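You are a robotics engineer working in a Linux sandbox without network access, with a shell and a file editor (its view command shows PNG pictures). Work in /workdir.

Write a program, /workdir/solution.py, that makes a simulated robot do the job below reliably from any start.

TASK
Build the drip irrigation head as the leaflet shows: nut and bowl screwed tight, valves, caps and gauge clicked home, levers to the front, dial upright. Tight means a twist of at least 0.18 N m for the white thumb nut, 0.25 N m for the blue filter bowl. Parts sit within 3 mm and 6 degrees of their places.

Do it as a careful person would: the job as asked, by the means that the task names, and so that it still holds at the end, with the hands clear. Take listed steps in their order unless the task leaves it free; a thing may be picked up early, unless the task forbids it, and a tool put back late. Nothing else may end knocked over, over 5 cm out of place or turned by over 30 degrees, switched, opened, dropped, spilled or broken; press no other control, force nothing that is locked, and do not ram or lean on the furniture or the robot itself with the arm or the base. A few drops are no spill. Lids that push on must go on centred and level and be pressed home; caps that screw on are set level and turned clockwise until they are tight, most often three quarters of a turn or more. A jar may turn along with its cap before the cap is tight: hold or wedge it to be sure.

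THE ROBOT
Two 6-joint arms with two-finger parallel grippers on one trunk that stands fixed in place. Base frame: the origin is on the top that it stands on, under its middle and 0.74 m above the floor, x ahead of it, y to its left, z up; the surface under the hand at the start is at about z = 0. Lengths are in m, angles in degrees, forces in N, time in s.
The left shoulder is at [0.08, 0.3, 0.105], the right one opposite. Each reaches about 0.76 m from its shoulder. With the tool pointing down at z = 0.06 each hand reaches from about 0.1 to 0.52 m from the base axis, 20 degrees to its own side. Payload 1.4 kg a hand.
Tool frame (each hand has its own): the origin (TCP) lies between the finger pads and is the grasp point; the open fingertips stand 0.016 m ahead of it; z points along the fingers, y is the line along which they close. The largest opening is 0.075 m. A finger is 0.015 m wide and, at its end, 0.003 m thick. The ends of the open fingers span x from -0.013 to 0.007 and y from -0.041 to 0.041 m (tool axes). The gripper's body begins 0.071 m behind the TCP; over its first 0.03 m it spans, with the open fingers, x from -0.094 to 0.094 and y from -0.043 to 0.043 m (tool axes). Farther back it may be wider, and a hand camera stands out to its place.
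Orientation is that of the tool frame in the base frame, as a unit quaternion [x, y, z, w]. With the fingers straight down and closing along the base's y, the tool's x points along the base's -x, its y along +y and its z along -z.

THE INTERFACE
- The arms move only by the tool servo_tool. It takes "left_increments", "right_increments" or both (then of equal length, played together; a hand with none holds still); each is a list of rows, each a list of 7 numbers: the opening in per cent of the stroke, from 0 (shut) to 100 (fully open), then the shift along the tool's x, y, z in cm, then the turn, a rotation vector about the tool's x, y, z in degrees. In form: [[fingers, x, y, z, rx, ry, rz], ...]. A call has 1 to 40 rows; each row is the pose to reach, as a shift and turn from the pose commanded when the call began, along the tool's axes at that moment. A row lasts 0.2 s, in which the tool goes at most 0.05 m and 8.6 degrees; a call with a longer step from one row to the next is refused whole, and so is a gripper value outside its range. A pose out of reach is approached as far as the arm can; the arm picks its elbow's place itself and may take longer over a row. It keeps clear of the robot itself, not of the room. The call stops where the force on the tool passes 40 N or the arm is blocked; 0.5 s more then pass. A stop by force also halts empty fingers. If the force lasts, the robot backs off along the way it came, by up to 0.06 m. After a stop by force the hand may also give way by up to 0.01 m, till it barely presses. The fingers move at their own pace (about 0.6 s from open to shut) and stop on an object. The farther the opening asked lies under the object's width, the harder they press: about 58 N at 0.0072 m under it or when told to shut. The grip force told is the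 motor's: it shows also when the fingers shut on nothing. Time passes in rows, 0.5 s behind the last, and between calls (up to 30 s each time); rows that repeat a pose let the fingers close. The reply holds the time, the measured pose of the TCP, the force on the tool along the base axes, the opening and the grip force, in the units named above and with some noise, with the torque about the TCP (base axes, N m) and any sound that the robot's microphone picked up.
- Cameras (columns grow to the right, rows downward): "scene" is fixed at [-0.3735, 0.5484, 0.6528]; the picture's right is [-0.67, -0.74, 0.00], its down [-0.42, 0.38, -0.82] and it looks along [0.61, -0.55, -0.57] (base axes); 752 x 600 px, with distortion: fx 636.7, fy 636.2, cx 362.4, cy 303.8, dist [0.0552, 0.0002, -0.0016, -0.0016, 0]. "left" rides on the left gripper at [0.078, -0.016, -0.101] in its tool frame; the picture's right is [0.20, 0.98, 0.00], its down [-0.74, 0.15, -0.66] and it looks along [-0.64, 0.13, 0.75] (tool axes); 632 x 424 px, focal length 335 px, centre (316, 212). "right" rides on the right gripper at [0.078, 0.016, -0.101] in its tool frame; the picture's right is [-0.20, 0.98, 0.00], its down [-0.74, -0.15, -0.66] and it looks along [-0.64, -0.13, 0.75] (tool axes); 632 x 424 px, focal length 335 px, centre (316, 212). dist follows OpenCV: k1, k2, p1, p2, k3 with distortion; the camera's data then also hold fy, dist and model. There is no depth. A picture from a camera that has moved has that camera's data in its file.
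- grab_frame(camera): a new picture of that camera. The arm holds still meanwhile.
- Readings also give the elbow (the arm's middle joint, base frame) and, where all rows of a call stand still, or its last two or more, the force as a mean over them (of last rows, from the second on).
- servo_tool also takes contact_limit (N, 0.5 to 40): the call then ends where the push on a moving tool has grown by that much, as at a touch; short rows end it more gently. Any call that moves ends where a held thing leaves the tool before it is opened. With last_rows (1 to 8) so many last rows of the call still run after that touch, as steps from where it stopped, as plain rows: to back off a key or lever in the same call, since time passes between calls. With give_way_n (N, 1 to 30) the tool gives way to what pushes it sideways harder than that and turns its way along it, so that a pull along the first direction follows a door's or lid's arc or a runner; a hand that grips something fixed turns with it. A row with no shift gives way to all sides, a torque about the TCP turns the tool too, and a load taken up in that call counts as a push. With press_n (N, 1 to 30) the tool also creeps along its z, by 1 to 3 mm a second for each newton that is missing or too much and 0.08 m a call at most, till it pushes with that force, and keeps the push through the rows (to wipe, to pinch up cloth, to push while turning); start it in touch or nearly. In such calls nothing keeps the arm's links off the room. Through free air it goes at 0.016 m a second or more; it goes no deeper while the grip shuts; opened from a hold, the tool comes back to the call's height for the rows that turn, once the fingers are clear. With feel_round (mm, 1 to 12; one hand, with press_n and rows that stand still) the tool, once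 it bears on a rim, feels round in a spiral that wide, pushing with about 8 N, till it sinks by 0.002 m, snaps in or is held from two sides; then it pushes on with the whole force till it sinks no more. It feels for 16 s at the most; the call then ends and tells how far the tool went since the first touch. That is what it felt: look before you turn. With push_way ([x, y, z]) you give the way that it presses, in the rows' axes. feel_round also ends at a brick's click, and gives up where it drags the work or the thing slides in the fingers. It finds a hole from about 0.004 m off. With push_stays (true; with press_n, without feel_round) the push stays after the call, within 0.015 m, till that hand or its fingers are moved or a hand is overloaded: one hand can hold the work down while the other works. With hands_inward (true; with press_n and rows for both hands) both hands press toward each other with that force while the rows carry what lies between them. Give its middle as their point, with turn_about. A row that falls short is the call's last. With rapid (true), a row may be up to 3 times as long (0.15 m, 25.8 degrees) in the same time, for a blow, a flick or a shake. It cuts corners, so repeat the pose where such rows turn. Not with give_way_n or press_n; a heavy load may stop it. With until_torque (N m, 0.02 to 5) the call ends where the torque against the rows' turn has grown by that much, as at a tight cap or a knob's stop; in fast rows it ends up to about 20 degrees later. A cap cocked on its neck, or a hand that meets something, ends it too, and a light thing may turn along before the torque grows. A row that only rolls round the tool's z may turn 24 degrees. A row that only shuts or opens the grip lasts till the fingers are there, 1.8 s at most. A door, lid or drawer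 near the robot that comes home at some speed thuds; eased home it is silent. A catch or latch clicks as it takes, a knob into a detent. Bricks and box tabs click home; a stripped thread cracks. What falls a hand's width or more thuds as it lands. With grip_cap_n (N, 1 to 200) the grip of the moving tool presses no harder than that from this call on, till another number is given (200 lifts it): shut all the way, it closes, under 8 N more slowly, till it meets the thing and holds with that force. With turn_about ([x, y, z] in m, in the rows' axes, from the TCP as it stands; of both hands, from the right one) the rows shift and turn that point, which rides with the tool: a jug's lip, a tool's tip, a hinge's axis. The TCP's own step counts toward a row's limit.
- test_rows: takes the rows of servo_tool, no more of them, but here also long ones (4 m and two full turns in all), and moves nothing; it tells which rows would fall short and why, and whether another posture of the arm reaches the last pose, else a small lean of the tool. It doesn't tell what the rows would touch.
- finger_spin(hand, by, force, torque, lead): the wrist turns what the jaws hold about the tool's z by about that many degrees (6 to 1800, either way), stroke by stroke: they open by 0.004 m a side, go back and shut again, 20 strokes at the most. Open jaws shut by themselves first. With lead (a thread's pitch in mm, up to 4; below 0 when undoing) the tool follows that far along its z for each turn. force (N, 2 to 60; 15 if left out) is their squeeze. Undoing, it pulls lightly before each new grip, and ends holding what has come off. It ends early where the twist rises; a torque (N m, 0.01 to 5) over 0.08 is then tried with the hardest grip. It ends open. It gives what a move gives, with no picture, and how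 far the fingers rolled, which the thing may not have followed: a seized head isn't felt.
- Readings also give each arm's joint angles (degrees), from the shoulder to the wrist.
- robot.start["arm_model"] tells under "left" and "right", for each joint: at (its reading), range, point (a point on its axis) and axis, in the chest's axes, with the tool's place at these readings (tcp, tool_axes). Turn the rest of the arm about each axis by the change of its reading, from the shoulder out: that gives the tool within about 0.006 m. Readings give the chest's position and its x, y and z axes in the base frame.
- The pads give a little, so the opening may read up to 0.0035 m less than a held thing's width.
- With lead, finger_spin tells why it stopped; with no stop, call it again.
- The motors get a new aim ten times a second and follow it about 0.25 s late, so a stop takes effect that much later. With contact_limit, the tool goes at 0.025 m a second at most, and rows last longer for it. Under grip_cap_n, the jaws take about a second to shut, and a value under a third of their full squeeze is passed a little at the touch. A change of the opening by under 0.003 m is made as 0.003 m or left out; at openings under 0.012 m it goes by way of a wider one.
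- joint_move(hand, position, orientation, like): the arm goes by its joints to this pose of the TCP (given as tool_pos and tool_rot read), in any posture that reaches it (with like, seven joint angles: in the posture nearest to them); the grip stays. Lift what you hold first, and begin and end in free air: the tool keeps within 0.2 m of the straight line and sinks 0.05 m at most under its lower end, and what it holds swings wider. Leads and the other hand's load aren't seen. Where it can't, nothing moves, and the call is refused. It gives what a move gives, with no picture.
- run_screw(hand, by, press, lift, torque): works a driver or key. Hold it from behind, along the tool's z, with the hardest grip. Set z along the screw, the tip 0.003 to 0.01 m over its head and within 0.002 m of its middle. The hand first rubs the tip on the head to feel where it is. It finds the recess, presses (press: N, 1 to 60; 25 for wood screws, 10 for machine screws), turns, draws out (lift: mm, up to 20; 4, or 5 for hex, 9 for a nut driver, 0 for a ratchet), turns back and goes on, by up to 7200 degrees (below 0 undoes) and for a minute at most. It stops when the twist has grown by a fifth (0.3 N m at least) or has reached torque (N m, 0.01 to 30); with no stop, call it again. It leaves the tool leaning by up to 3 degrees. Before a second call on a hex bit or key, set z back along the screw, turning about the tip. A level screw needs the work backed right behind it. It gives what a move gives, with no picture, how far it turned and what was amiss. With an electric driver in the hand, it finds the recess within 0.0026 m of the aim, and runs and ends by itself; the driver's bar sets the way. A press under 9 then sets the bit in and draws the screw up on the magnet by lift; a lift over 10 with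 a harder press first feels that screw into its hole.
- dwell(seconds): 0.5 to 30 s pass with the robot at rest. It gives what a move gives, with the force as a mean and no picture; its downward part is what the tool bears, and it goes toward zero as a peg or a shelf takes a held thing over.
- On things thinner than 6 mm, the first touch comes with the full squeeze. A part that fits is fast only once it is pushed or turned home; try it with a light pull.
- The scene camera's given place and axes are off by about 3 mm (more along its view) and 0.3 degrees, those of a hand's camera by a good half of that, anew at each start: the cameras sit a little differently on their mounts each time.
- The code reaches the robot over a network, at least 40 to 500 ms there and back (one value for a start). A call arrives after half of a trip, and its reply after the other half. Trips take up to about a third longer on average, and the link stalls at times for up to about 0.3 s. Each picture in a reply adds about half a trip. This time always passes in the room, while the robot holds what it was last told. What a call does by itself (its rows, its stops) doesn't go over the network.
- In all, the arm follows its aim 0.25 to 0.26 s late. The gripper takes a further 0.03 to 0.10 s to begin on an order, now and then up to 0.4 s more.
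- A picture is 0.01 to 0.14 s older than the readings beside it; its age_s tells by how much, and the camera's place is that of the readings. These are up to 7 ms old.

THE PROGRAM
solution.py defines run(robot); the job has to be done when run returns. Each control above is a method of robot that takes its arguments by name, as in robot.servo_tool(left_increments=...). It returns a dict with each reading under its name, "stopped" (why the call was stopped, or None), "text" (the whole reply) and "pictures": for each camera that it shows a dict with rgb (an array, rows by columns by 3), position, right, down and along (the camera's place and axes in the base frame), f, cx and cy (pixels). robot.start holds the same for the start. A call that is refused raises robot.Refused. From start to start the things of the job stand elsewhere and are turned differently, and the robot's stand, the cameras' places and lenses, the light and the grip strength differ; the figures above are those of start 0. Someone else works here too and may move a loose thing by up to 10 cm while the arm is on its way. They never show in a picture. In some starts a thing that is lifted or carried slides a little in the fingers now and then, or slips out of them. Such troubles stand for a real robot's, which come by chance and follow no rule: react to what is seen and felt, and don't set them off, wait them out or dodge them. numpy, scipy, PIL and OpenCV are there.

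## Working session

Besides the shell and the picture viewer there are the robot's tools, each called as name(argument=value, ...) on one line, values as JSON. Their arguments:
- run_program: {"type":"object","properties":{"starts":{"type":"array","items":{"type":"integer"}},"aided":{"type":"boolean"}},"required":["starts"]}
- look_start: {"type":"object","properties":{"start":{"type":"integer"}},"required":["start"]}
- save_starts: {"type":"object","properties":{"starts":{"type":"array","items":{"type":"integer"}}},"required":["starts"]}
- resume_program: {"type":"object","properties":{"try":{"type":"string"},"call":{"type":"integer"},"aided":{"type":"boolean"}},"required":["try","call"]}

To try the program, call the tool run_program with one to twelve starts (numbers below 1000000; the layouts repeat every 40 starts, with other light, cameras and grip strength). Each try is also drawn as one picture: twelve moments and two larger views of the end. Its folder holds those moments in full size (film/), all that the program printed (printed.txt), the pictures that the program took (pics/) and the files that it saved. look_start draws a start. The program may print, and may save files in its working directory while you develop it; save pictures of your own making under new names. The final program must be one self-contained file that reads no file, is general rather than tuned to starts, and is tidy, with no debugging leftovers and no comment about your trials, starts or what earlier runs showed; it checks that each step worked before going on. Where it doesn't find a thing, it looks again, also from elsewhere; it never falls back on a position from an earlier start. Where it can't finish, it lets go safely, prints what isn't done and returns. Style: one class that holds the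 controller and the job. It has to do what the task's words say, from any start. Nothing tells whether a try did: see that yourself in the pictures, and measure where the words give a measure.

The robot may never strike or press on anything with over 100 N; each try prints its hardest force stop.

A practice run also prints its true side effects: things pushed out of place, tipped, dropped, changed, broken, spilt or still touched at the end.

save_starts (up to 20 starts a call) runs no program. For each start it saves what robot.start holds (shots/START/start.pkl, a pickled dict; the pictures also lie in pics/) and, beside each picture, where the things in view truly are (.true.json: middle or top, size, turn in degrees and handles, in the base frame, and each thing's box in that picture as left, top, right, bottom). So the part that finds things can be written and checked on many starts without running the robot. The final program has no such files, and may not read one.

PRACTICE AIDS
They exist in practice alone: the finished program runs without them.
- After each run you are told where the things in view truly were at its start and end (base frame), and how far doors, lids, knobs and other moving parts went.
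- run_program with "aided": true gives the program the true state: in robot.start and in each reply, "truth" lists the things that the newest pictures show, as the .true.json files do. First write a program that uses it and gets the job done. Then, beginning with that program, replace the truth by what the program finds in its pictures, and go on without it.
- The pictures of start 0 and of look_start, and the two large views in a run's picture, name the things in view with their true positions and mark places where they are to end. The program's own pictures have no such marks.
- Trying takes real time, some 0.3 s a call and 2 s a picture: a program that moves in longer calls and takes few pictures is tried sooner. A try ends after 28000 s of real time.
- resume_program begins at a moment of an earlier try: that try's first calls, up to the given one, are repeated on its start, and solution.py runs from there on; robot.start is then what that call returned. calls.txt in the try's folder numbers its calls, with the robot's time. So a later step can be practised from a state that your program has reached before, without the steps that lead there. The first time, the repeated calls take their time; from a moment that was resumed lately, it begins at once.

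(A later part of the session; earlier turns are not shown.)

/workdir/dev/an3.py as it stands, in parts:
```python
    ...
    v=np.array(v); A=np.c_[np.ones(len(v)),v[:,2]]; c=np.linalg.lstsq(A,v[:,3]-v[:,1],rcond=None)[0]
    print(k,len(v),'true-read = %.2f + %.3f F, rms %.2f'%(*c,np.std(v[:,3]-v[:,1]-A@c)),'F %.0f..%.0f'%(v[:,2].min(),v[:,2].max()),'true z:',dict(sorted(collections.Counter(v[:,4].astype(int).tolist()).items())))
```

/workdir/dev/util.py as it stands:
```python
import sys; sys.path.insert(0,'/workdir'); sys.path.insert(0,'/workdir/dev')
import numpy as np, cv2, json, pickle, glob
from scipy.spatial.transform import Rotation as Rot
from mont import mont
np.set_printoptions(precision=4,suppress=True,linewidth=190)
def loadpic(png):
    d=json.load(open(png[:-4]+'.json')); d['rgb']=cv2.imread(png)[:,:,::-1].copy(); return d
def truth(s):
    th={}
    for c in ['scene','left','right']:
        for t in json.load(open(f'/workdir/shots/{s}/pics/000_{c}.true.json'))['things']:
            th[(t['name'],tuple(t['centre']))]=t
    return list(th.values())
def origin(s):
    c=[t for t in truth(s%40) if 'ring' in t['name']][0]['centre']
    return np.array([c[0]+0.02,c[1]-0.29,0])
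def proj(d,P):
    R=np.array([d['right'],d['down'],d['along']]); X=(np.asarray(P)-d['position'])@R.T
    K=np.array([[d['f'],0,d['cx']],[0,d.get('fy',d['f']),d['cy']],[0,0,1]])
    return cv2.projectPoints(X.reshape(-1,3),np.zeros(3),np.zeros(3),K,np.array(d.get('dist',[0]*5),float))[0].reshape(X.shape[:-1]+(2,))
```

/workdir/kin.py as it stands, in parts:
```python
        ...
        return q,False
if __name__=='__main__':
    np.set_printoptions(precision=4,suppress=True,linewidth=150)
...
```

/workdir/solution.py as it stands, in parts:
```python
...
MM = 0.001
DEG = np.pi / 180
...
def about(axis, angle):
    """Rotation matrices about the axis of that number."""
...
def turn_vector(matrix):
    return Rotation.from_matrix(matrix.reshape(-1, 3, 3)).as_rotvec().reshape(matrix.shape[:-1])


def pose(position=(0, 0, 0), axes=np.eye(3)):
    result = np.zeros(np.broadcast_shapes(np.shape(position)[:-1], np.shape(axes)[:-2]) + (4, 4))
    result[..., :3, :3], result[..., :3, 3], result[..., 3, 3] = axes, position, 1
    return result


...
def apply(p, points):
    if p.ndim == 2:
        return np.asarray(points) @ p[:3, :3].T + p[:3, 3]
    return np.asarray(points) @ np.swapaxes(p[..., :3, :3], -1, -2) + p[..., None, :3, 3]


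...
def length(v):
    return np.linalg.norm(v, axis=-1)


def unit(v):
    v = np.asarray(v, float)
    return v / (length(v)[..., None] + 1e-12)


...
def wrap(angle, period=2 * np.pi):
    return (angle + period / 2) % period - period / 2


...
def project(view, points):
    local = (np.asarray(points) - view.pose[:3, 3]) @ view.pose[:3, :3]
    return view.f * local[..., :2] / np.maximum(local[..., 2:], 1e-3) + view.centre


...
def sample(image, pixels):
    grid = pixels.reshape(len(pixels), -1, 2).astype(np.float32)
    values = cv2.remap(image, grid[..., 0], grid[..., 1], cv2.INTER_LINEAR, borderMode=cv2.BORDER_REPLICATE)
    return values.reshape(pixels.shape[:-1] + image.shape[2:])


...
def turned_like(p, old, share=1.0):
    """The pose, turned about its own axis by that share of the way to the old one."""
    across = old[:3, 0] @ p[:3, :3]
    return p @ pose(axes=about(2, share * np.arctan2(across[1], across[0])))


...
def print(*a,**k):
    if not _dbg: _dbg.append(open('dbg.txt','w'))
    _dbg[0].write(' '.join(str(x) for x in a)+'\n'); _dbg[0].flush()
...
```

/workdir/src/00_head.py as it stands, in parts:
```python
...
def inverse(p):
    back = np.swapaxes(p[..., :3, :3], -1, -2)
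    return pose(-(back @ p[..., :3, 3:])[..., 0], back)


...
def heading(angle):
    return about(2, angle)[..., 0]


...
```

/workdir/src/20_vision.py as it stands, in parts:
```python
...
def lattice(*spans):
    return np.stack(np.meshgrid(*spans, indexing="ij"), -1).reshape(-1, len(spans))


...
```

run_program(starts=[522,523,524,525,526,527,528,529,530,531,532,533], aided=true)

```text
start 522: the program ran to its end; ended at 630 s after 290 calls; force stops 0; side effects: none; picture: runs/053_start522/film.png
truly, at the start (base frame, m): red sealing ring middle [0.25, 0.22, 0.015], turned -90.0 degrees; orange filter pack middle [0.574, 0.279, 0.007], turned 112.0 degrees; orange filter pack middle [0.371, 0.162, 0.007], turned 107.0 degrees; orange filter pack middle [0.409, 0.278, 0.007], turned 165.0 degrees; orange filter pack middle [0.045, 0.158, 0.007], turned 131.0 degrees; white thumb nut middle [0.33, 0.261, 0.008], turned -165.0 degrees; blue filter bowl middle [0.48, 0.16, 0.029], turned 74.0 degrees; pressure gauge middle [0.368, -0.078, 0.017], turned 46.0 degrees; red valve middle [0.392, -0.325, 0.042], turned -90.0 degrees; black outlet head middle [0.193, -0.357, 0.016], turned -97.0 degrees; blue valve middle [0.392, -0.195, 0.042], turned -90.0 degrees; black outlet head middle [0.15, -0.436, 0.013], turned 52.0 degrees; yellow valve middle [0.392, -0.39, 0.042], turned -90.0 degrees; black outlet head middle [0.163, -0.239, 0.013], turned 25.0 degrees; green valve middle [0.392, -0.26, 0.042], turned -90.0 degrees; black outlet head middle [0.329, -0.452, 0.016], turned -82.0 degrees
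truly, at the end (base frame, m): orange filter pack middle [0.574, 0.279, 0.007], turned 112.0 degrees; orange filter pack middle [0.371, 0.162, 0.007], turned 107.0 degrees; orange filter pack middle [0.409, 0.278, 0.007], turned 165.0 degrees; orange filter pack middle [0.045, 0.158, 0.007], turned 131.0 degrees; white thumb nut middle [0.33, 0.261, 0.008], turned -165.0 degrees; blue filter bowl middle [0.48, 0.16, 0.029], turned 74.0 degrees; small white cap middle [0.4, 0.023, 0.009], turned -98.0 degrees; pressure gauge middle [0.368, -0.078, 0.017], turned 46.0 degrees; red valve middle [0.262, -0.09, 0.078], turned -89.0 degrees; black outlet head middle [0.27, -0.142, 0.116], turned 90.0 degrees; blue valve middle [0.262, -0.142, 0.078], turned -89.0 degrees; black outlet head middle [0.27, -0.194, 0.116], turned -178.0 degrees; yellow valve middle [0.262, -0.194, 0.078], turned -89.0 degrees; black outlet head middle [0.269, -0.246, 0.116], turned -180.0 degrees; green valve middle [0.262, -0.246, 0.078], turned -90.0 degrees; black outlet head middle [0.27, -0.09, 0.116], turned -1.0 degrees

start 523: the program ran to its end; ended at 413 s after 241 calls; force stops 0; side effects: none; picture: runs/053_start523/film.png
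truly, at the start (base frame, m): red sealing ring middle [0.25, 0.22, 0.015], turned -90.0 degrees; orange filter pack middle [0.47, -0.167, 0.007], turned 12.0 degrees; orange filter pack middle [0.382, 0.425, 0.007], turned 11.0 degrees; orange filter pack middle [0.407, 0.116, 0.007], turned -127.0 degrees; orange filter pack middle [0.322, 0.313, 0.007], turned 82.0 degrees; white thumb nut middle [0.273, 0.414, 0.008], turned 36.0 degrees; blue filter bowl middle [0.444, 0.249, 0.029], turned 91.0 degrees; small white cap middle [0.453, 0.005, 0.009], turned -41.0 degrees; pressure gauge middle [0.4, -0.115, 0.03], turned -90.0 degrees; red valve middle [0.392, -0.325, 0.042], turned -90.0 degrees; black outlet head middle [0.24, -0.359, 0.016], turned -81.0 degrees; blue valve middle [0.392, -0.195, 0.042], turned -90.0 degrees; black outlet head middle [0.166, -0.398, 0.016], turned -112.0 degrees; yellow valve middle [0.392, -0.39, 0.042], turned -90.0 degrees; black outlet head middle [0.291, -0.327, 0.016], turned -87.0 degrees; green valve middle [0.392, -0.26, 0.042], turned -90.0 degrees
truly, at the end (base frame, m): red sealing ring middle [0.25, 0.22, 0.015], turned -90.0 degrees; orange filter pack middle [0.47, -0.167, 0.007], turned 12.0 degrees; orange filter pack middle [0.382, 0.425, 0.007], turned 11.0 degrees; orange filter pack middle [0.407, 0.116, 0.007], turned -127.0 degrees; orange filter pack middle [0.322, 0.313, 0.007], turned 82.0 degrees; white thumb nut middle [0.273, 0.414, 0.008], turned 36.0 degrees; blue filter bowl middle [0.444, 0.249, 0.029], turned 91.0 degrees; small white cap middle [0.453, 0.005, 0.009], turned -41.0 degrees; pressure gauge middle [0.4, -0.115, 0.03], turned -90.0 degrees; red valve middle [0.262, -0.09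, 0.078], turned -89.0 degrees; black outlet head middle [0.27, -0.142, 0.116], turned -92.0 degrees; blue valve middle [0.262, -0.142, 0.078], turned -89.0 degrees; black outlet head middle [0.27, -0.09, 0.117], turned -91.0 degrees; yellow valve middle [0.262, -0.194, 0.078], turned -90.0 degrees; black outlet head middle [0.269, -0.194, 0.116], turned -90.0 degrees; green valve middle [0.262, -0.246, 0.078], turned -90.0 degrees

start 524: the program ran to its end; ended at 461 s after 252 calls; force stops 1, the hardest at 40 N; side effects: none; picture: runs/053_start524/film.png
truly, at the start (base frame, m): red sealing ring middle [0.25, 0.22, 0.015], turned -90.0 degrees; orange filter pack middle [0.127, 0.158, 0.007], turned -79.0 degrees; orange filter pack middle [0.165, 0.0, 0.007], turned 5.0 degrees; orange filter pack middle [0.48, -0.088, 0.007], turned 102.0 degrees; orange filter pack middle [0.081, 0.006, 0.007], turned 175.0 degrees; white thumb nut middle [0.329, 0.253, 0.008], turned -165.0 degrees; blue filter bowl middle [0.51, 0.308, 0.029], turned 145.0 degrees; pressure gauge middle [0.398, -0.037, 0.024], turned -1.0 degrees; red valve middle [0.392, -0.325, 0.042], turned -90.0 degrees; black outlet head middle [0.154, -0.358, 0.016], turned -115.0 degrees; blue valve middle [0.392, -0.195, 0.042], turned -90.0 degrees; black outlet head middle [0.253, -0.457, 0.016], turned -69.0 degrees; yellow valve middle [0.392, -0.39, 0.042], turned -90.0 degrees; black outlet head middle [0.301, -0.335, 0.016], turned -72.0 degrees; green valve middle [0.392, -0.26, 0.042], turned -90.0 degrees; black outlet head middle [0.331, -0.393, 0.016], turned -61.0 degrees
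truly, at the end (base frame, m): red sealing ring middle [0.25, 0.22, 0.015], turned -90.0 degrees; orange filter pack middle [0.127, 0.158, 0.007], turned -79.0 degrees; orange filter pack middle [0.165, 0.0, 0.007], turned 5.0 degrees; orange filter pack middle [0.48, -0.088, 0.007], turned 102.0 degrees; white thumb nut middle [0.329, 0.253, 0.008], turned -165.0 degrees; blue filter bowl middle [0.51, 0.308, 0.029], turned 145.0 degrees; pressure gauge middle [0.398, -0.037, 0.024], turned -1.0 degrees; red valve middle [0.262, -0.09, 0.078], turned -90.0 degrees; black outlet head middle [0.269, -0.246, 0.116], turned -92.0 degrees; blue valve middle [0.262, -0.142, 0.078], turned -89.0 degrees; black outlet head middle [0.269, -0.195, 0.117], turned -90.0 degrees; yellow valve middle [0.262, -0.194, 0.078], turned -90.0 degrees; black outlet head middle [0.27, -0.09, 0.116], turned -90.0 degrees; green valve middle [0.262, -0.246, 0.078], turned -90.0 degrees; black outlet head middle [0.27, -0.142, 0.116], turned -1.0 degrees; drip manifold middle [0.27, -0.07, 0.07], turned -90.0 degrees

start 525: the program ran to its end; ended at 799 s after 337 calls; force stops 0; side effects: none; picture: runs/053_start525/film.png
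truly, at the start (base frame, m): red sealing ring middle [0.25, 0.27, 0.015], turned -90.0 degrees; orange filter pack middle [0.611, 0.083, 0.007], turned -34.0 degrees; orange filter pack middle [0.117, 0.055, 0.007], turned 167.0 degrees; orange filter pack middle [0.392, 0.099, 0.007], turned 151.0 degrees; orange filter pack middle [0.472, 0.388, 0.007], turned 21.0 degrees; white thumb nut middle [0.248, 0.448, 0.008], turned 145.0 degrees; blue filter bowl middle [0.407, 0.269, 0.029], turned 95.0 degrees; pressure gauge middle [0.4, -0.065, 0.03], turned -90.0 degrees; red valve middle [0.392, -0.275, 0.042], turned -90.0 degrees; black outlet head middle [0.133, -0.199, 0.013], turned 7.0 degrees; blue valve middle [0.392, -0.145, 0.042], turned -90.0 degrees; black outlet head middle [0.245, -0.288, 0.013], turned -23.0 degrees; yellow valve middle [0.392, -0.34, 0.042], turned -90.0 degrees; black outlet head middle [0.299, -0.306, 0.016], turned -90.0 degrees; green valve middle [0.392, -0.21, 0.042], turned -90.0 degrees; black outlet head middle [0.342, -0.399, 0.013], turned -107.0 degrees
truly, at the end (base frame, m): orange filter pack middle [0.611, 0.083, 0.007], turned -34.0 degrees; orange filter pack middle [0.392, 0.099, 0.007], turned 151.0 degrees; orange filter pack middle [0.472, 0.388, 0.007], turned 21.0 degrees; white thumb nut middle [0.248, 0.448, 0.008], turned 145.0 degrees; blue filter bowl middle [0.407, 0.269, 0.029], turned 95.0 degrees; small white cap middle [0.357, 0.03, 0.009], turned -64.0 degrees; pressure gauge middle [0.4, -0.065, 0.03], turned -90.0 degrees; red valve middle [0.262, -0.04, 0.078], turned -90.0 degrees; black outlet head middle [0.27, -0.144, 0.116], turned 180.0 degrees; blue valve middle [0.262, -0.092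, 0.078], turned -89.0 degrees; black outlet head middle [0.27, -0.092, 0.116], turned 180.0 degrees; yellow valve middle [0.262, -0.144, 0.078], turned -90.0 degrees; black outlet head middle [0.27, -0.04, 0.116], turned -91.0 degrees; green valve middle [0.262, -0.196, 0.078], turned -89.0 degrees; black outlet head middle [0.27, -0.196, 0.116], turned -179.0 degrees; drip manifold middle [0.27, -0.02, 0.07], turned -90.0 degrees

start 526: the program ran to its end; ended at 504 s after 268 calls; force stops 0; side effects: none; picture: runs/053_start526/film.png
truly, at the start (base frame, m): red sealing ring middle [0.25, 0.12, 0.015], turned -90.0 degrees; orange filter pack middle [0.377, 0.014, 0.007], turned -69.0 degrees; orange filter pack middle [0.51, -0.034, 0.007], turned -39.0 degrees; orange filter pack middle [0.154, 0.129, 0.007], turned 3.0 degrees; orange filter pack middle [0.338, 0.163, 0.007], turned -157.0 degrees; white thumb nut middle [0.348, 0.265, 0.008], turned -77.0 degrees; blue filter bowl middle [0.466, 0.156, 0.029], turned 139.0 degrees; small white cap middle [0.365, -0.125, 0.009], turned -93.0 degrees; pressure gauge middle [0.4, -0.215, 0.03], turned -90.0 degrees; red valve middle [0.392, -0.425, 0.042], turned -90.0 degrees; black outlet head middle [0.174, -0.309, 0.016], turned -84.0 degrees; blue valve middle [0.392, -0.295, 0.042], turned -90.0 degrees; black outlet head middle [0.117, -0.461, 0.013], turned -176.0 degrees; yellow valve middle [0.392, -0.49, 0.042], turned -90.0 degrees; black outlet head middle [0.295, -0.428, 0.016], turned -62.0 degrees; green valve middle [0.392, -0.36, 0.042], turned -90.0 degrees
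truly, at the end (base frame, m): red sealing ring middle [0.25, 0.12, 0.015], turned -90.0 degrees; orange filter pack middle [0.377, 0.014, 0.007], turned -69.0 degrees; orange filter pack middle [0.51, -0.034, 0.007], turned -39.0 degrees; orange filter pack middle [0.154, 0.129, 0.007], turned 3.0 degrees; orange filter pack middle [0.338, 0.163, 0.007], turned -157.0 degrees; white thumb nut middle [0.348, 0.265, 0.008], turned -77.0 degrees; blue filter bowl middle [0.466, 0.156, 0.029], turned 139.0 degrees; small white cap middle [0.365, -0.125, 0.009], turned -93.0 degrees; pressure gauge middle [0.4, -0.215, 0.03], turned -90.0 degrees; red valve middle [0.262, -0.19, 0.078], turned -89.0 degrees; black outlet head middle [0.27, -0.242, 0.116], turned -91.0 degrees; blue valve middle [0.262, -0.242, 0.078], turned -89.0 degrees; black outlet head middle [0.27, -0.346, 0.116], turned 180.0 degrees; yellow valve middle [0.262, -0.294, 0.078], turned -89.0 degrees; black outlet head middle [0.27, -0.19, 0.116], turned -90.0 degrees; green valve middle [0.262, -0.346, 0.078], turned -89.0 degrees

start 527: the program ran to its end; ended at 634 s after 311 calls; force stops 0; side effects: none; picture: runs/053_start527/film.png
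truly, at the start (base frame, m): red sealing ring middle [0.25, 0.02, 0.015], turned -90.0 degrees; orange filter pack middle [0.509, -0.421, 0.007], turned -135.0 degrees; orange filter pack middle [0.486, -0.221, 0.007], turned 19.0 degrees; orange filter pack middle [0.138, -0.024, 0.007], turned -3.0 degrees; white thumb nut middle [0.338, 0.046, 0.008], turned 38.0 degrees; small white cap middle [0.392, -0.216, 0.009], turned 19.0 degrees; pressure gauge middle [0.4, -0.315, 0.03], turned -90.0 degrees; red valve middle [0.392, -0.525, 0.042], turned -90.0 degrees; black outlet head middle [0.113, -0.552, 0.013], turned -70.0 degrees; blue valve middle [0.392, -0.395, 0.042], turned -90.0 degrees; black outlet head middle [0.177, -0.597, 0.013], turned -8.0 degrees; yellow valve middle [0.392, -0.59, 0.042], turned -90.0 degrees; black outlet head middle [0.178, -0.455, 0.016], turned -63.0 degrees; green valve middle [0.392, -0.46, 0.042], turned -90.0 degrees; black outlet head middle [0.242, -0.631, 0.013], turned 36.0 degrees; drip manifold middle [0.27, -0.27, 0.07], turned -90.0 degrees
truly, at the end (base frame, m): red sealing ring middle [0.25, 0.02, 0.015], turned -90.0 degrees; orange filter pack middle [0.509, -0.421, 0.007], turned -135.0 degrees; orange filter pack middle [0.486, -0.221, 0.007], turned 19.0 degrees; orange filter pack middle [0.141, -0.195, 0.007], turned -84.0 degrees; orange filter pack middle [0.138, -0.024, 0.007], turned -3.0 degrees; white thumb nut middle [0.338, 0.046, 0.008], turned 38.0 degrees; blue filter bowl middle [0.416, -0.053, 0.056], turned -95.0 degrees; small white cap middle [0.392, -0.216, 0.009], turned 19.0 degrees; pressure gauge middle [0.4, -0.315, 0.03], turned -90.0 degrees; red valve middle [0.262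, -0.29, 0.078], turned -89.0 degrees; black outlet head middle [0.269, -0.445, 0.117], turned -179.0 degrees; blue valve middle [0.262, -0.342, 0.078], turned -89.0 degrees; black outlet head middle [0.269, -0.393, 0.117], turned -92.0 degrees; yellow valve middle [0.262, -0.394, 0.078], turned -89.0 degrees; black outlet head middle [0.269, -0.29, 0.117], turned -91.0 degrees; green valve middle [0.262, -0.446, 0.078], turned -89.0 degrees

start 528: the program ran to its end; ended at 524 s after 296 calls; force stops 0; side effects: none; picture: runs/053_start528/film.png
truly, at the start (base frame, m): red sealing ring middle [0.25, 0.22, 0.015], turned -90.0 degrees; orange filter pack middle [0.466, -0.183, 0.007], turned 168.0 degrees; orange filter pack middle [0.497, 0.245, 0.007], turned 120.0 degrees; orange filter pack middle [0.165, 0.12, 0.007], turned -152.0 degrees; white thumb nut middle [0.354, 0.262, 0.008], turned -68.0 degrees; blue filter bowl middle [0.389, 0.159, 0.056], turned -86.0 degrees; pressure gauge middle [0.4, -0.115, 0.03], turned -90.0 degrees; red valve middle [0.392, -0.325, 0.042], turned -90.0 degrees; black outlet head middle [0.27, -0.331, 0.016], turned -53.0 degrees; blue valve middle [0.392, -0.195, 0.042], turned -90.0 degrees; black outlet head middle [0.167, -0.43, 0.016], turned -59.0 degrees; yellow valve middle [0.392, -0.39, 0.042], turned -90.0 degrees; black outlet head middle [0.324, -0.331, 0.013], turned 12.0 degrees; green valve middle [0.392, -0.26, 0.042], turned -90.0 degrees; black outlet head middle [0.258, -0.44, 0.016], turned -74.0 degrees; leaflet middle [0.645, -0.143, 0.133], turned -87.0 degrees
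truly, at the end (base frame, m): red sealing ring middle [0.25, 0.22, 0.015], turned -90.0 degrees; orange filter pack middle [0.466, -0.183, 0.007], turned 168.0 degrees; orange filter pack middle [0.497, 0.245, 0.007], turned 120.0 degrees; orange filter pack middle [0.577, 0.145, 0.007], turned -53.0 degrees; orange filter pack middle [0.165, 0.12, 0.007], turned -152.0 degrees; blue filter bowl middle [0.389, 0.159, 0.056], turned -86.0 degrees; small white cap middle [0.357, -0.021, 0.009], turned 80.0 degrees; pressure gauge middle [0.4, -0.115, 0.03], turned -90.0 degrees; red valve middle [0.262, -0.09, 0.078], turned -90.0 degrees; black outlet head middle [0.27, -0.142, 0.116], turned -90.0 degrees; blue valve middle [0.262, -0.142, 0.078], turned -89.0 degrees; black outlet head middle [0.27, -0.09, 0.116], turned -90.0 degrees; yellow valve middle [0.262, -0.194, 0.078], turned -90.0 degrees; black outlet head middle [0.269, -0.246, 0.116], turned -88.0 degrees; green valve middle [0.262, -0.246, 0.078], turned -89.0 degrees; black outlet head middle [0.27, -0.194, 0.116], turned -2.0 degrees

start 529: the program ran to its end; ended at 491 s after 263 calls; force stops 1, the hardest at 40 N; side effects: none; picture: runs/053_start529/film.png
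truly, at the start (base frame, m): red sealing ring middle [0.25, 0.12, 0.015], turned -90.0 degrees; orange filter pack middle [0.354, 0.228, 0.007], turned -15.0 degrees; orange filter pack middle [0.183, -0.096, 0.007], turned 2.0 degrees; orange filter pack middle [0.261, 0.277, 0.007], turned -44.0 degrees; orange filter pack middle [0.51, 0.162, 0.007], turned -63.0 degrees; white thumb nut middle [0.352, 0.129, 0.008], turned 157.0 degrees; pressure gauge middle [0.4, -0.215, 0.03], turned -90.0 degrees; red valve middle [0.392, -0.425, 0.042], turned -90.0 degrees; black outlet head middle [0.126, -0.442, 0.013], turned 31.0 degrees; blue valve middle [0.392, -0.295, 0.042], turned -90.0 degrees; black outlet head middle [0.205, -0.469, 0.016], turned -66.0 degrees; yellow valve middle [0.392, -0.49, 0.042], turned -90.0 degrees; black outlet head middle [0.188, -0.361, 0.016], turned -83.0 degrees; green valve middle [0.392, -0.36, 0.042], turned -90.0 degrees; black outlet head middle [0.26, -0.536, 0.016], turned -71.0 degrees; leaflet middle [0.613, -0.357, 0.133], turned -82.0 degrees
truly, at the end (base frame, m): red sealing ring middle [0.25, 0.12, 0.015], turned -90.0 degrees; orange filter pack middle [0.354, 0.228, 0.007], turned -15.0 degrees; orange filter pack middle [0.183, -0.096, 0.007], turned 2.0 degrees; orange filter pack middle [0.261, 0.277, 0.007], turned -44.0 degrees; orange filter pack middle [0.51, 0.162, 0.007], turned -63.0 degrees; blue filter bowl middle [0.459, 0.024, 0.056], turned -71.0 degrees; small white cap middle [0.364, -0.014, 0.009], turned 111.0 degrees; pressure gauge middle [0.4, -0.215, 0.03], turned -90.0 degrees; red valve middle [0.262, -0.19, 0.078], turned -89.0 degrees; black outlet head middle [0.269, -0.346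, 0.116], turned 178.0 degrees; blue valve middle [0.263, -0.242, 0.078], turned -89.0 degrees; black outlet head middle [0.27, -0.19, 0.116], turned -90.0 degrees; yellow valve middle [0.262, -0.294, 0.078], turned -90.0 degrees; black outlet head middle [0.27, -0.242, 0.117], turned -91.0 degrees; green valve middle [0.262, -0.346, 0.078], turned -89.0 degrees; black outlet head middle [0.27, -0.294, 0.116], turned -1.0 degrees

start 530: the program ran to its end; ended at 492 s after 281 calls; force stops 0; side effects: none; picture: runs/053_start530/film.png
truly, at the start (base frame, m): red sealing ring middle [0.25, 0.12, 0.015], turned -90.0 degrees; orange filter pack middle [0.434, -0.035, 0.007], turned 10.0 degrees; orange filter pack middle [0.124, 0.1, 0.007], turned 125.0 degrees; orange filter pack middle [0.502, -0.005, 0.007], turned -30.0 degrees; orange filter pack middle [0.241, 0.3, 0.007], turned 175.0 degrees; white thumb nut middle [0.242, 0.223, 0.008], turned -20.0 degrees; blue filter bowl middle [0.476, 0.143, 0.029], turned 149.0 degrees; small white cap middle [0.356, -0.068, 0.009], turned -15.0 degrees; pressure gauge middle [0.385, -0.1, 0.022], turned -140.0 degrees; red valve middle [0.392, -0.425, 0.042], turned -90.0 degrees; black outlet head middle [0.24, -0.43, 0.016], turned -108.0 degrees; blue valve middle [0.392, -0.295, 0.042], turned -90.0 degrees; black outlet head middle [0.154, -0.422, 0.013], turned 37.0 degrees; yellow valve middle [0.392, -0.49, 0.042], turned -90.0 degrees; black outlet head middle [0.187, -0.337, 0.016], turned -106.0 degrees; green valve middle [0.392, -0.36, 0.042], turned -90.0 degrees
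truly, at the end (base frame, m): red sealing ring middle [0.25, 0.12, 0.015], turned -90.0 degrees; orange filter pack middle [0.434, -0.035, 0.007], turned 10.0 degrees; orange filter pack middle [0.502, -0.005, 0.007], turned -30.0 degrees; blue filter bowl middle [0.476, 0.143, 0.029], turned 149.0 degrees; small white cap middle [0.356, -0.068, 0.009], turned -15.0 degrees; pressure gauge middle [0.385, -0.1, 0.022], turned -140.0 degrees; red valve middle [0.262, -0.19, 0.078], turned -90.0 degrees; black outlet head middle [0.27, -0.19, 0.116], turned -89.0 degrees; blue valve middle [0.262, -0.242, 0.078], turned -90.0 degrees; black outlet head middle [0.269, -0.294, 0.117], turned -179.0 degrees; yellow valve middle [0.262, -0.294, 0.078], turned -89.0 degrees; black outlet head middle [0.27, -0.242, 0.116], turned -90.0 degrees; green valve middle [0.262, -0.346, 0.078], turned -89.0 degrees; black outlet head middle [0.269, -0.346, 0.116], turned -88.0 degrees; drip manifold middle [0.27, -0.17, 0.07], turned -90.0 degrees; leaflet middle [0.591, -0.346, 0.133], turned -84.0 degrees

start 531: the program ran to its end; ended at 658 s after 314 calls; force stops 0; side effects: none; picture: runs/053_start531/film.png
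truly, at the start (base frame, m): red sealing ring middle [0.25, 0.27, 0.015], turned -90.0 degrees; orange filter pack middle [0.479, 0.066, 0.007], turned -84.0 degrees; orange filter pack middle [0.581, 0.201, 0.007], turned -155.0 degrees; orange filter pack middle [0.388, 0.281, 0.007], turned -166.0 degrees; orange filter pack middle [0.433, 0.399, 0.007], turned 167.0 degrees; white thumb nut middle [0.397, 0.198, 0.008], turned 161.0 degrees; blue filter bowl middle [0.47, 0.23, 0.056], turned -102.0 degrees; small white cap middle [0.361, 0.023, 0.009], turned 79.0 degrees; pressure gauge middle [0.4, -0.065, 0.03], turned -90.0 degrees; red valve middle [0.392, -0.275, 0.042], turned -90.0 degrees; black outlet head middle [0.162, -0.234, 0.016], turned -75.0 degrees; blue valve middle [0.392, -0.145, 0.042], turned -90.0 degrees; black outlet head middle [0.176, -0.385, 0.013], turned 115.0 degrees; yellow valve middle [0.392, -0.34, 0.042], turned -90.0 degrees; black outlet head middle [0.186, -0.286, 0.016], turned -75.0 degrees; green valve middle [0.392, -0.21, 0.042], turned -90.0 degrees
truly, at the end (base frame, m): orange filter pack middle [0.479, 0.066, 0.007], turned -84.0 degrees; orange filter pack middle [0.581, 0.201, 0.007], turned -155.0 degrees; orange filter pack middle [0.388, 0.281, 0.007], turned -166.0 degrees; orange filter pack middle [0.433, 0.399, 0.007], turned 167.0 degrees; white thumb nut middle [0.397, 0.198, 0.008], turned 161.0 degrees; blue filter bowl middle [0.47, 0.23, 0.056], turned -102.0 degrees; small white cap middle [0.361, 0.023, 0.009], turned 79.0 degrees; pressure gauge middle [0.4, -0.065, 0.03], turned -90.0 degrees; red valve middle [0.262, -0.04, 0.078], turned -89.0 degrees; black outlet head middle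 [0.269, -0.092, 0.117], turned 5.0 degrees; blue valve middle [0.262, -0.092, 0.078], turned -89.0 degrees; black outlet head middle [0.269, -0.144, 0.117], turned -180.0 degrees; yellow valve middle [0.262, -0.144, 0.078], turned -89.0 degrees; black outlet head middle [0.27, -0.04, 0.116], turned 1.0 degrees; green valve middle [0.262, -0.196, 0.078], turned -89.0 degrees; black outlet head middle [0.269, -0.197, 0.116], turned -180.0 degrees

start 532: the program ran to its end; ended at 515 s after 281 calls; force stops 0; side effects: none; picture: runs/053_start532/film.png
truly, at the start (base frame, m): red sealing ring middle [0.25, 0.42, 0.015], turned -90.0 degrees; orange filter pack middle [0.178, 0.114, 0.007], turned -100.0 degrees; orange filter pack middle [0.47, 0.217, 0.007], turned 150.0 degrees; orange filter pack middle [0.165, 0.245, 0.007], turned 21.0 degrees; orange filter pack middle [0.168, 0.371, 0.007], turned 110.0 degrees; blue filter bowl middle [0.366, 0.445, 0.056], turned -51.0 degrees; small white cap middle [0.368, 0.211, 0.009], turned 106.0 degrees; pressure gauge middle [0.4, 0.085, 0.03], turned -90.0 degrees; red valve middle [0.392, -0.125, 0.042], turned -90.0 degrees; black outlet head middle [0.156, -0.137, 0.013], turned -46.0 degrees; blue valve middle [0.392, 0.005, 0.042], turned -90.0 degrees; black outlet head middle [0.166, -0.216, 0.016], turned -103.0 degrees; yellow valve middle [0.392, -0.19, 0.042], turned -90.0 degrees; black outlet head middle [0.25, -0.18, 0.016], turned -114.0 degrees; green valve middle [0.392, -0.06, 0.042], turned -90.0 degrees; black outlet head middle [0.303, -0.148, 0.016], turned -121.0 degrees
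truly, at the end (base frame, m): red sealing ring middle [0.25, 0.42, 0.015], turned -90.0 degrees; orange filter pack middle [0.178, 0.114, 0.007], turned -100.0 degrees; orange filter pack middle [0.47, 0.217, 0.007], turned 150.0 degrees; orange filter pack middle [0.165, 0.245, 0.007], turned 21.0 degrees; orange filter pack middle [0.168, 0.371, 0.007], turned 110.0 degrees; white thumb nut middle [0.283, 0.515, 0.008], turned 35.0 degrees; blue filter bowl middle [0.366, 0.445, 0.056], turned -51.0 degrees; small white cap middle [0.368, 0.211, 0.009], turned 106.0 degrees; pressure gauge middle [0.4, 0.085, 0.03], turned -90.0 degrees; red valve middle [0.262, 0.11, 0.078], turned -91.0 degrees; black outlet head middle [0.27, -0.046, 0.116], turned 180.0 degrees; blue valve middle [0.262, 0.058, 0.078], turned -90.0 degrees; black outlet head middle [0.27, 0.11, 0.116], turned -180.0 degrees; yellow valve middle [0.262, 0.006, 0.078], turned -89.0 degrees; black outlet head middle [0.27, 0.058, 0.116], turned -91.0 degrees; green valve middle [0.262, -0.046, 0.078], turned -90.0 degrees

start 533: the program ran to its end; ended at 471 s after 254 calls; force stops 0; side effects: none; picture: runs/053_start533/film.png
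truly, at the start (base frame, m): red sealing ring middle [0.2, 0.47, 0.015], turned -90.0 degrees; orange filter pack middle [0.435, 0.453, 0.007], turned 19.0 degrees; orange filter pack middle [0.055, 0.438, 0.007], turned 135.0 degrees; orange filter pack middle [0.493, 0.305, 0.007], turned -81.0 degrees; orange filter pack middle [0.344, 0.599, 0.007], turned 124.0 degrees; blue filter bowl middle [0.347, 0.366, 0.056], turned -105.0 degrees; small white cap middle [0.323, 0.218, 0.009], turned 136.0 degrees; pressure gauge middle [0.35, 0.135, 0.03], turned -90.0 degrees; red valve middle [0.342, -0.075, 0.042], turned -90.0 degrees; black outlet head middle [0.142, -0.082, 0.016], turned -82.0 degrees; blue valve middle [0.342, 0.055, 0.042], turned -90.0 degrees; black outlet head middle [0.064, -0.063, 0.016], turned -126.0 degrees; yellow valve middle [0.342, -0.14, 0.042], turned -90.0 degrees; black outlet head middle [0.128, 0.008, 0.016], turned -80.0 degrees; green valve middle [0.342, -0.01, 0.042], turned -90.0 degrees; black outlet head middle [0.168, -0.16, 0.016], turned -55.0 degrees
truly, at the end (base frame, m): red sealing ring middle [0.2, 0.47, 0.015], turned -90.0 degrees; orange filter pack middle [0.435, 0.453, 0.007], turned 19.0 degrees; orange filter pack middle [0.055, 0.438, 0.007], turned 135.0 degrees; orange filter pack middle [0.493, 0.305, 0.007], turned -81.0 degrees; orange filter pack middle [0.344, 0.599, 0.007], turned 124.0 degrees; white thumb nut middle [0.282, 0.474, 0.008], turned -85.0 degrees; blue filter bowl middle [0.347, 0.366, 0.056], turned -105.0 degrees; small white cap middle [0.323, 0.218, 0.009], turned 136.0 degrees; pressure gauge middle [0.35, 0.135, 0.03], turned -90.0 degrees; red valve middle [0.212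, 0.16, 0.078], turned -91.0 degrees; black outlet head middle [0.22, 0.108, 0.116], turned -88.0 degrees; blue valve middle [0.212, 0.108, 0.078], turned -91.0 degrees; black outlet head middle [0.22, 0.056, 0.116], turned -89.0 degrees; yellow valve middle [0.212, 0.056, 0.078], turned -90.0 degrees; black outlet head middle [0.22, 0.16, 0.116], turned -92.0 degrees; green valve middle [0.212, 0.004, 0.078], turned -90.0 degrees
```

```bash
cd /workdir && cp v/final_052.py solution.py && cd dev && cat > bset.py <<'E'
from lib import *
def load(*runs):
    B=[]
    for run in runs:
        for f in sorted(glob.glob('/workdir/runs/%s_*/barbs.pkl'%run)):
            for b in pickle.load(open(f,'rb')):
                b['run']=f.split('/')[3]; v=b['view']; v.image=v.image.astype(np.float32); v.steps={}
                yaw=(b['truth']['yaw']+90)*DEG+turn_vector(b['bench'][:3,:3])[2]
                b['true']=turned_like(b['pose'],pose(axes=about(2,yaw)))
                b['dist']=length(v.pose[:3,3]-b['pose'][:3,3]); b['face']=unit(v.pose[:3,3]-b['pose'][:3,3])@b['pose'][:3,2]
                B.append(b)
    return B
def err(b,p):
    if p is None: return np.nan
    a=p[:3,0]@b['true'][:3,:3]; return wrap(np.arctan2(a[1],a[0]),90*DEG)/DEG
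def crop(b,scale=5,half=48,gain=None,draw_pose=None):
    v=b['view']; c=project(v,apply(b['pose'],np.array([0,0,0.021])))
    im=v.image; m=np.median(sample(im,c[None,None]+np.zeros((1,1,2))))
    M=np.array([[scale,0,scale*(half-c[0])],[0,scale,scale*(half-c[1])]],float)
    g=255*(np.clip(im/(2.6*m+5),0,1))**0.8
    o=cv2.warpAffine(g,M,(2*half*scale,2*half*scale),flags=cv2.INTER_CUBIC).clip(0,255).astype(np.uint8)[:,:,::-1].copy()
    if draw_pose is not None:
        for x in (-5.5,5.5):
            for y in (-5.5,5.5):
                for z,col in ((20.8,(255,0,0)),(31,(0,0,255))):
                    q=(project(v,apply(draw_pose,np.array([x,y,z])*MM))-c+half)*scale; cv2.circle(o,tuple(q.round().astype(int)),1,col,-1)
    return o
if __name__=='__main__':
    B=load('053'); print(len(B))
    for nm,f in (('held',lambda b:b['held']),('near',lambda b:not b['held'] and b['dist']<0.2),('far',lambda b:not b['held'] and b['dist']>=0.2)):
        S=[b for b in B if f(b) and b['face']>0.5]; e=np.array([err(b,b['out']) for b in S]); print(nm,len(S),'none',np.isnan(e).sum(),'rms %.2f'%np.sqrt(np.nanmean(e**2)),'>3',(abs(e)>3).sum(),'>5',(abs(e)>5).sum(),'dist',np.percentile([b['dist'] for b in S],[5,50,95]).round(3),'face',np.percentile([b['face'] for b in S],[5,50,95]).round(2))
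    S=[b for b in B if b['held'] and b['face']>0.5]; S.sort(key=lambda b:-abs(np.nan_to_num(err(b,b['out']),nan=4)))
    S=S[:8]+S[20::12][:7]; ims=[]
    for b in S:
        o=crop(b,3,50,draw_pose=b['true']); cv2.putText(o,'%s %.0f'%(b['run'][-3:],err(b,b['out'])),(3,12),0,0.45,(0,255,255),1); ims.append(o)
    while len(ims)%5: ims.append(0*ims[0])
    cv2.imwrite('../v/a.png',np.vstack([np.hstack(ims[k:k+5]) for k in range(0,len(ims),5)]))
E
python3 bset.py
```

```text
160
held 92 none 12 rms 2.34 >3 13 >5 4 dist [0.141 0.144 0.147] face [0.8  0.83 0.96]
near 43 none 1 rms 2.10 >3 5 >5 1 dist [0.191 0.195 0.199] face [0.88 0.91 0.97]
far 12 none 1 rms 2.60 >3 1 >5 1 dist [0.201 0.22  0.248] face [0.72 0.8  0.98]
```

View /workdir/v/a.png

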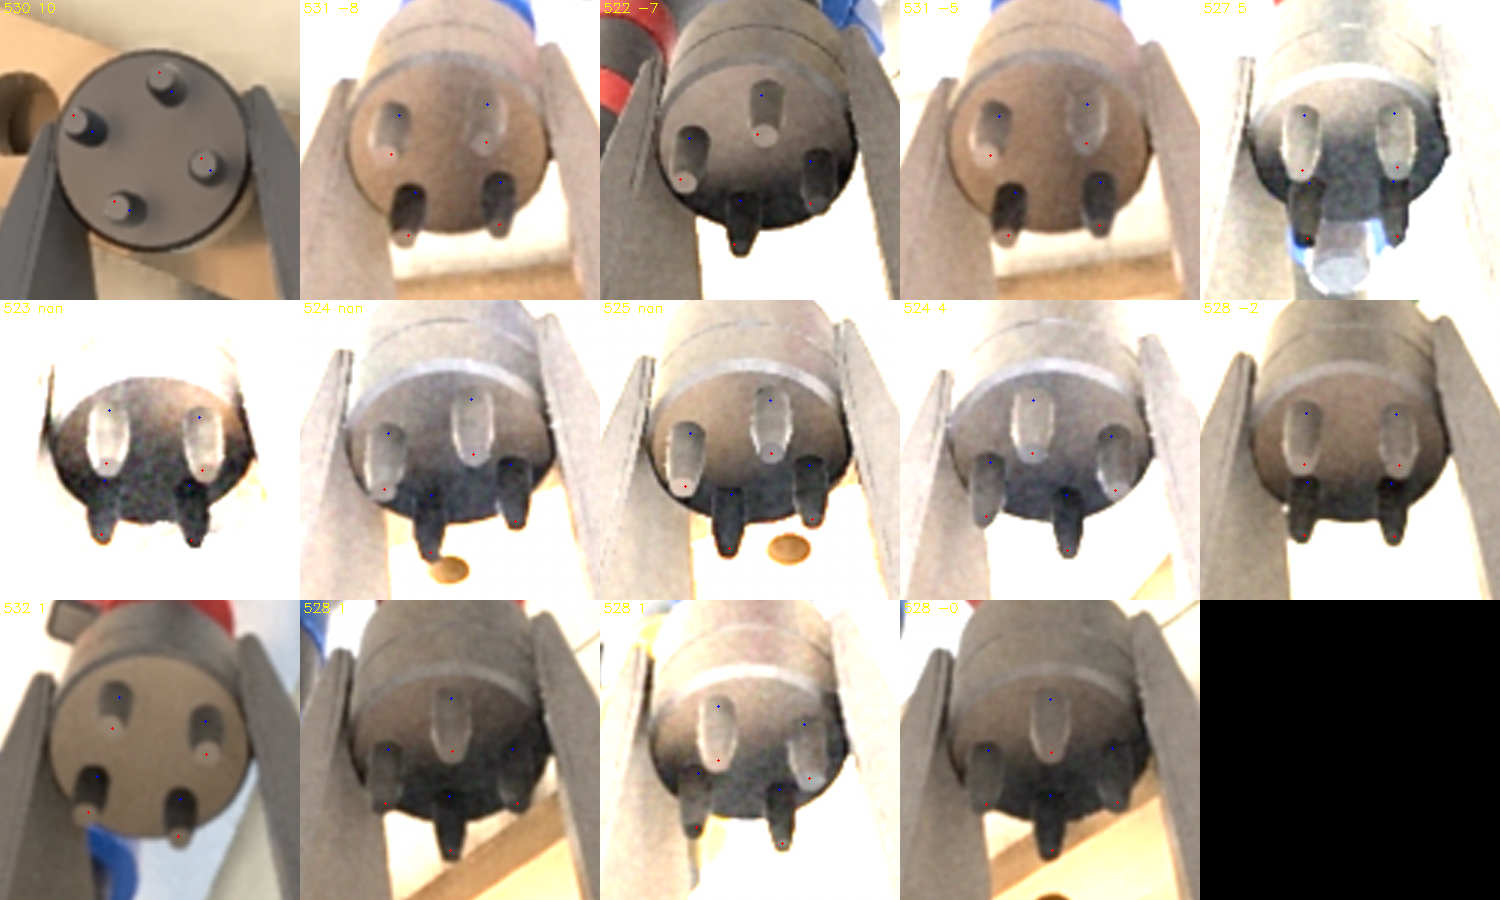

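```bash
cd /workdir/dev && cat > btry.py <<'E'
from bset import *
import itertools,time
B=[b for b in load('053') if b['face']>0.5]
def merit(view,p,R=7.8,r0=2.2,r1=1.4,z0=20.8,z1=32,zk=27,cap=0.1,power=0.5,span=2,step=0.5,ends=1.0,angles=np.arange(0,360,1.0)*DEG,pen=0.0,blur=0):
    level=np.log(view.image.mean(2)+12)
    if blur: level=cv2.GaussianBlur(level,(0,0),blur)
    slope=np.dstack(np.gradient(level)[::-1]).astype(np.float32)
    axes=R*MM*heading(angles+45*DEG)[:,None]
    eye=apply(inverse(p),view.pose[:3,3]); toward=np.arctan2(eye[1],eye[0])
    zs=np.linspace(z0+1,z1-1,7); rs=np.interp(zs,(zk,z1),(r0,r1))
    spots=[(toward+s*90*DEG,r,z,1) for s in (-1,1) for r,z in zip(rs,zs)]+[(toward+a*DEG,r0,z0,ends) for a in (-60,-30,0,30,60)]+[(toward+a*DEG,r1,z1,ends) for a in range(0,360,45)]
    a,r,z,w=np.array(spots).T
    pts=axes+heading(a)*r[:,None]*MM+z[:,None]*MM*Z
    px=project(view,apply(p,pts)); out=unit(project(view,apply(p,pts+1e-4*heading(a)))-px)
    k=np.arange(-span,span+.01,step); shifts=lattice(k,k)
    g=np.abs((sample(slope,px[None]+shifts[:,None,None])*out).sum(-1))
    s=((np.minimum(g,cap)/cap)**power*w).sum(-1)/w.sum()
    s=s.reshape(len(shifts),4,-1).mean(1)-pen*(shifts**2).sum(1)[:,None]
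    return s.max(0),shifts[s.max(1).argmax()]
def ev(name,**k):
    E=[];S=[];Ld=[];SH=[]
    for b in B:
        m,sh=merit(b['view'],b['pose'],**k); m=np.mean([np.roll(m,j) for j in (-1,0,1)],0); best=m.argmax()*DEG
        E.append(err(b,b['pose']@pose(axes=about(2,best)))); S.append(m.max()); SH.append(sh)
        Ld.append(m.max()-m[np.abs(wrap(np.arange(90)*DEG-best,90*DEG))>15*DEG].max())
    E=np.array(E);Ld=np.array(Ld);h=np.array([b['held'] for b in B]); ok=abs(E)<8
    print(name,k,'| held rms %.2f >3:%d gross %d | free rms %.2f >3:%d gross %d | mean %.2f score %.3f lead pct'%(np.sqrt((E[h&ok]**2).mean()),(abs(E[h])>3).sum(),(~ok[h]).sum(),np.sqrt((E[~h&ok]**2).mean()),(abs(E[~h])>3).sum(),(~ok[~h]).sum(),E[ok].mean(),np.mean(S)),np.percentile(Ld,[2,10,50]).round(3),'gross leads',Ld[~ok].round(3),flush=True)
    return E,Ld,np.array(SH)
if __name__=='__main__':
    t=time.time(); E,Ld,SH=ev('base'); print((time.time()-t)/len(B),SH.mean(0),SH.std(0))
    for k in (dict(R=7.5),dict(R=8.1),dict(r0=2.0),dict(r0=2.5),dict(r1=1.1),dict(r1=1.7),dict(z0=20),dict(z0=22),dict(z1=31),dict(z1=33),dict(zk=24),dict(cap=0.05),dict(cap=0.2),dict(power=1),dict(span=3),dict(span=1),dict(ends=0.5),dict(ends=2)): ev('',**k)
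E
timeout 550 python3 btry.py
```

```text
base {} | held rms 0.81 >3:0 gross 0 | free rms 1.25 >3:0 gross 0 | mean -0.22 score 0.840 lead pct [0.134 0.153 0.209] gross leads []
0.05986035437810989 [-0.0476  0.085 ] [0.4994 0.6127]
 {'R': 7.5} | held rms 1.13 >3:0 gross 0 | free rms 0.89 >3:0 gross 0 | mean -0.27 score 0.804 lead pct [0.11  0.126 0.17 ] gross leads []
 {'R': 8.1} | held rms 0.91 >3:0 gross 0 | free rms 0.82 >3:0 gross 0 | mean -0.16 score 0.843 lead pct [0.133 0.157 0.212] gross leads []
 {'r0': 2.0} | held rms 1.21 >3:2 gross 0 | free rms 1.32 >3:1 gross 0 | mean -0.36 score 0.854 lead pct [0.135 0.154 0.217] gross leads []
 {'r0': 2.5} | held rms 0.78 >3:0 gross 0 | free rms 0.95 >3:1 gross 0 | mean -0.06 score 0.801 lead pct [0.105 0.123 0.171] gross leads []
 {'r1': 1.1} | held rms 0.94 >3:0 gross 0 | free rms 1.44 >3:1 gross 0 | mean -0.23 score 0.837 lead pct [0.119 0.15  0.205] gross leads []
 {'r1': 1.7} | held rms 0.91 >3:0 gross 0 | free rms 1.25 >3:1 gross 0 | mean -0.11 score 0.822 lead pct [0.121 0.144 0.193] gross leads []
 {'z0': 20} | held rms 1.02 >3:2 gross 0 | free rms 1.37 >3:1 gross 0 | mean -0.18 score 0.811 lead pct [0.108 0.131 0.173] gross leads []
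 {'z0': 22} | held rms 0.87 >3:0 gross 0 | free rms 1.44 >3:1 gross 0 | mean -0.18 score 0.871 lead pct [0.129 0.18  0.235] gross leads []
 {'z1': 31} | held rms 0.84 >3:0 gross 0 | free rms 1.43 >3:0 gross 0 | mean -0.25 score 0.868 lead pct [0.137 0.171 0.232] gross leads []
 {'z1': 33} | held rms 1.17 >3:1 gross 0 | free rms 1.47 >3:3 gross 0 | mean -0.21 score 0.798 lead pct [0.09  0.122 0.166] gross leads []
 {'zk': 24} | held rms 1.06 >3:0 gross 0 | free rms 1.20 >3:0 gross 0 | mean -0.25 score 0.837 lead pct [0.123 0.148 0.202] gross leads []
 {'cap': 0.05} | held rms 0.96 >3:0 gross 0 | free rms 1.27 >3:1 gross 0 | mean -0.19 score 0.927 lead pct [0.086 0.105 0.169] gross leads []
 {'cap': 0.2} | held rms 0.80 >3:0 gross 0 | free rms 1.27 >3:0 gross 0 | mean -0.16 score 0.697 lead pct [0.125 0.145 0.199] gross leads []
 {'power': 1} | held rms 0.78 >3:0 gross 0 | free rms 1.19 >3:0 gross 0 | mean -0.20 score 0.757 lead pct [0.178 0.208 0.271] gross leads []
 {'span': 3} | held rms 0.81 >3:0 gross 0 | free rms 1.25 >3:0 gross 0 | mean -0.21 score 0.840 lead pct [0.102 0.128 0.18 ] gross leads []
 {'span': 1} | held rms 0.82 >3:0 gross 0 | free rms 1.25 >3:0 gross 0 | mean -0.22 score 0.839 lead pct [0.146 0.174 0.233] gross leads []
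 {'ends': 0.5} | held rms 0.94 >3:0 gross 0 | free rms 1.56 >3:1 gross 0 | mean -0.20 score 0.850 lead pct [0.126 0.153 0.21 ] gross leads []
 {'ends': 2} | held rms 0.74 >3:0 gross 0 | free rms 0.95 >3:0 gross 0 | mean -0.16 score 0.832 lead pct [0.118 0.139 0.204] gross leads []
```

```bash
cd /workdir/dev && cat > btry2.py <<'E'
from btry import *
base=dict(R=8,r0=2.1,z0=22,z1=31.2,ends=2,power=1,span=1.5)
ev('base',**base)
for k in (dict(R=7.8),dict(R=8.2),dict(r0=2.0),dict(r0=2.3),dict(r1=1.2),dict(r1=1.6),dict(z0=21.5),dict(z0=22.6),dict(z1=30.5),dict(z1=31.8),dict(zk=29),dict(zk=22),dict(cap=0.15),dict(step=0.75),dict(step=1,span=2),dict(ends=1),dict(ends=4)): ev('',**{**base,**k})
E
timeout 550 python3 btry2.py | sed "s/{'R.*\(, '[a-z0-9]*': [0-9.]*}\)/\1/" | cut -c1-220
```

```text
base , 'span': 1.5} | held rms 0.95 >3:2 gross 0 | free rms 1.06 >3:0 gross 0 | mean -0.10 score 0.800 lead pct [0.196 0.245 0.318] gross leads []
 , 'span': 1.5} | held rms 0.98 >3:2 gross 0 | free rms 1.33 >3:1 gross 0 | mean -0.26 score 0.796 lead pct [0.201 0.245 0.313] gross leads []
 , 'span': 1.5} | held rms 1.03 >3:2 gross 0 | free rms 1.08 >3:0 gross 0 | mean -0.14 score 0.789 lead pct [0.189 0.235 0.31 ] gross leads []
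 , 'span': 1.5} | held rms 1.26 >3:3 gross 0 | free rms 1.21 >3:0 gross 0 | mean -0.32 score 0.794 lead pct [0.194 0.234 0.309] gross leads []
 , 'span': 1.5} | held rms 0.80 >3:0 gross 0 | free rms 0.95 >3:0 gross 0 | mean -0.04 score 0.808 lead pct [0.224 0.257 0.338] gross leads []
 , 'r1': 1.2} | held rms 1.31 >3:4 gross 0 | free rms 1.27 >3:0 gross 0 | mean -0.23 score 0.786 lead pct [0.177 0.221 0.301] gross leads []
 , 'r1': 1.6} | held rms 1.01 >3:2 gross 0 | free rms 1.11 >3:0 gross 0 | mean -0.25 score 0.798 lead pct [0.204 0.251 0.321] gross leads []
 , 'span': 1.5} | held rms 0.87 >3:1 gross 0 | free rms 1.15 >3:0 gross 0 | mean -0.23 score 0.811 lead pct [0.202 0.252 0.337] gross leads []
 , 'span': 1.5} | held rms 1.37 >3:4 gross 0 | free rms 1.18 >3:0 gross 0 | mean -0.27 score 0.780 lead pct [0.17  0.221 0.292] gross leads []
 , 'span': 1.5} | held rms 1.55 >3:6 gross 0 | free rms 1.15 >3:1 gross 0 | mean -0.45 score 0.772 lead pct [0.178 0.216 0.29 ] gross leads []
 , 'span': 1.5} | held rms 0.87 >3:1 gross 0 | free rms 1.08 >3:0 gross 0 | mean -0.20 score 0.811 lead pct [0.218 0.255 0.338] gross leads []
 , 'zk': 29} | held rms 0.73 >3:0 gross 0 | free rms 1.03 >3:0 gross 0 | mean -0.06 score 0.801 lead pct [0.211 0.254 0.322] gross leads []
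 , 'zk': 22} | held rms 1.26 >3:3 gross 0 | free rms 1.37 >3:1 gross 0 | mean -0.31 score 0.794 lead pct [0.173 0.237 0.311] gross leads []
 , 'cap': 0.15} | held rms 0.91 >3:0 gross 0 | free rms 1.09 >3:0 gross 0 | mean -0.15 score 0.698 lead pct [0.209 0.246 0.314] gross leads []
 , 'step': 0.75} | held rms 0.99 >3:2 gross 0 | free rms 1.04 >3:0 gross 0 | mean -0.19 score 0.795 lead pct [0.202 0.246 0.314] gross leads []
 , 'step': 1} | held rms 1.07 >3:2 gross 0 | free rms 1.25 >3:0 gross 0 | mean -0.15 score 0.788 lead pct [0.172 0.226 0.29 ] gross leads []
 , 'span': 1.5} | held rms 1.05 >3:2 gross 0 | free rms 1.26 >3:0 gross 0 | mean -0.23 score 0.802 lead pct [0.196 0.241 0.317] gross leads []
 , 'span': 1.5} | held rms 0.83 >3:2 gross 0 | free rms 1.00 >3:0 gross 0 | mean -0.10 score 0.802 lead pct [0.191 0.243 0.316] gross leads []
```

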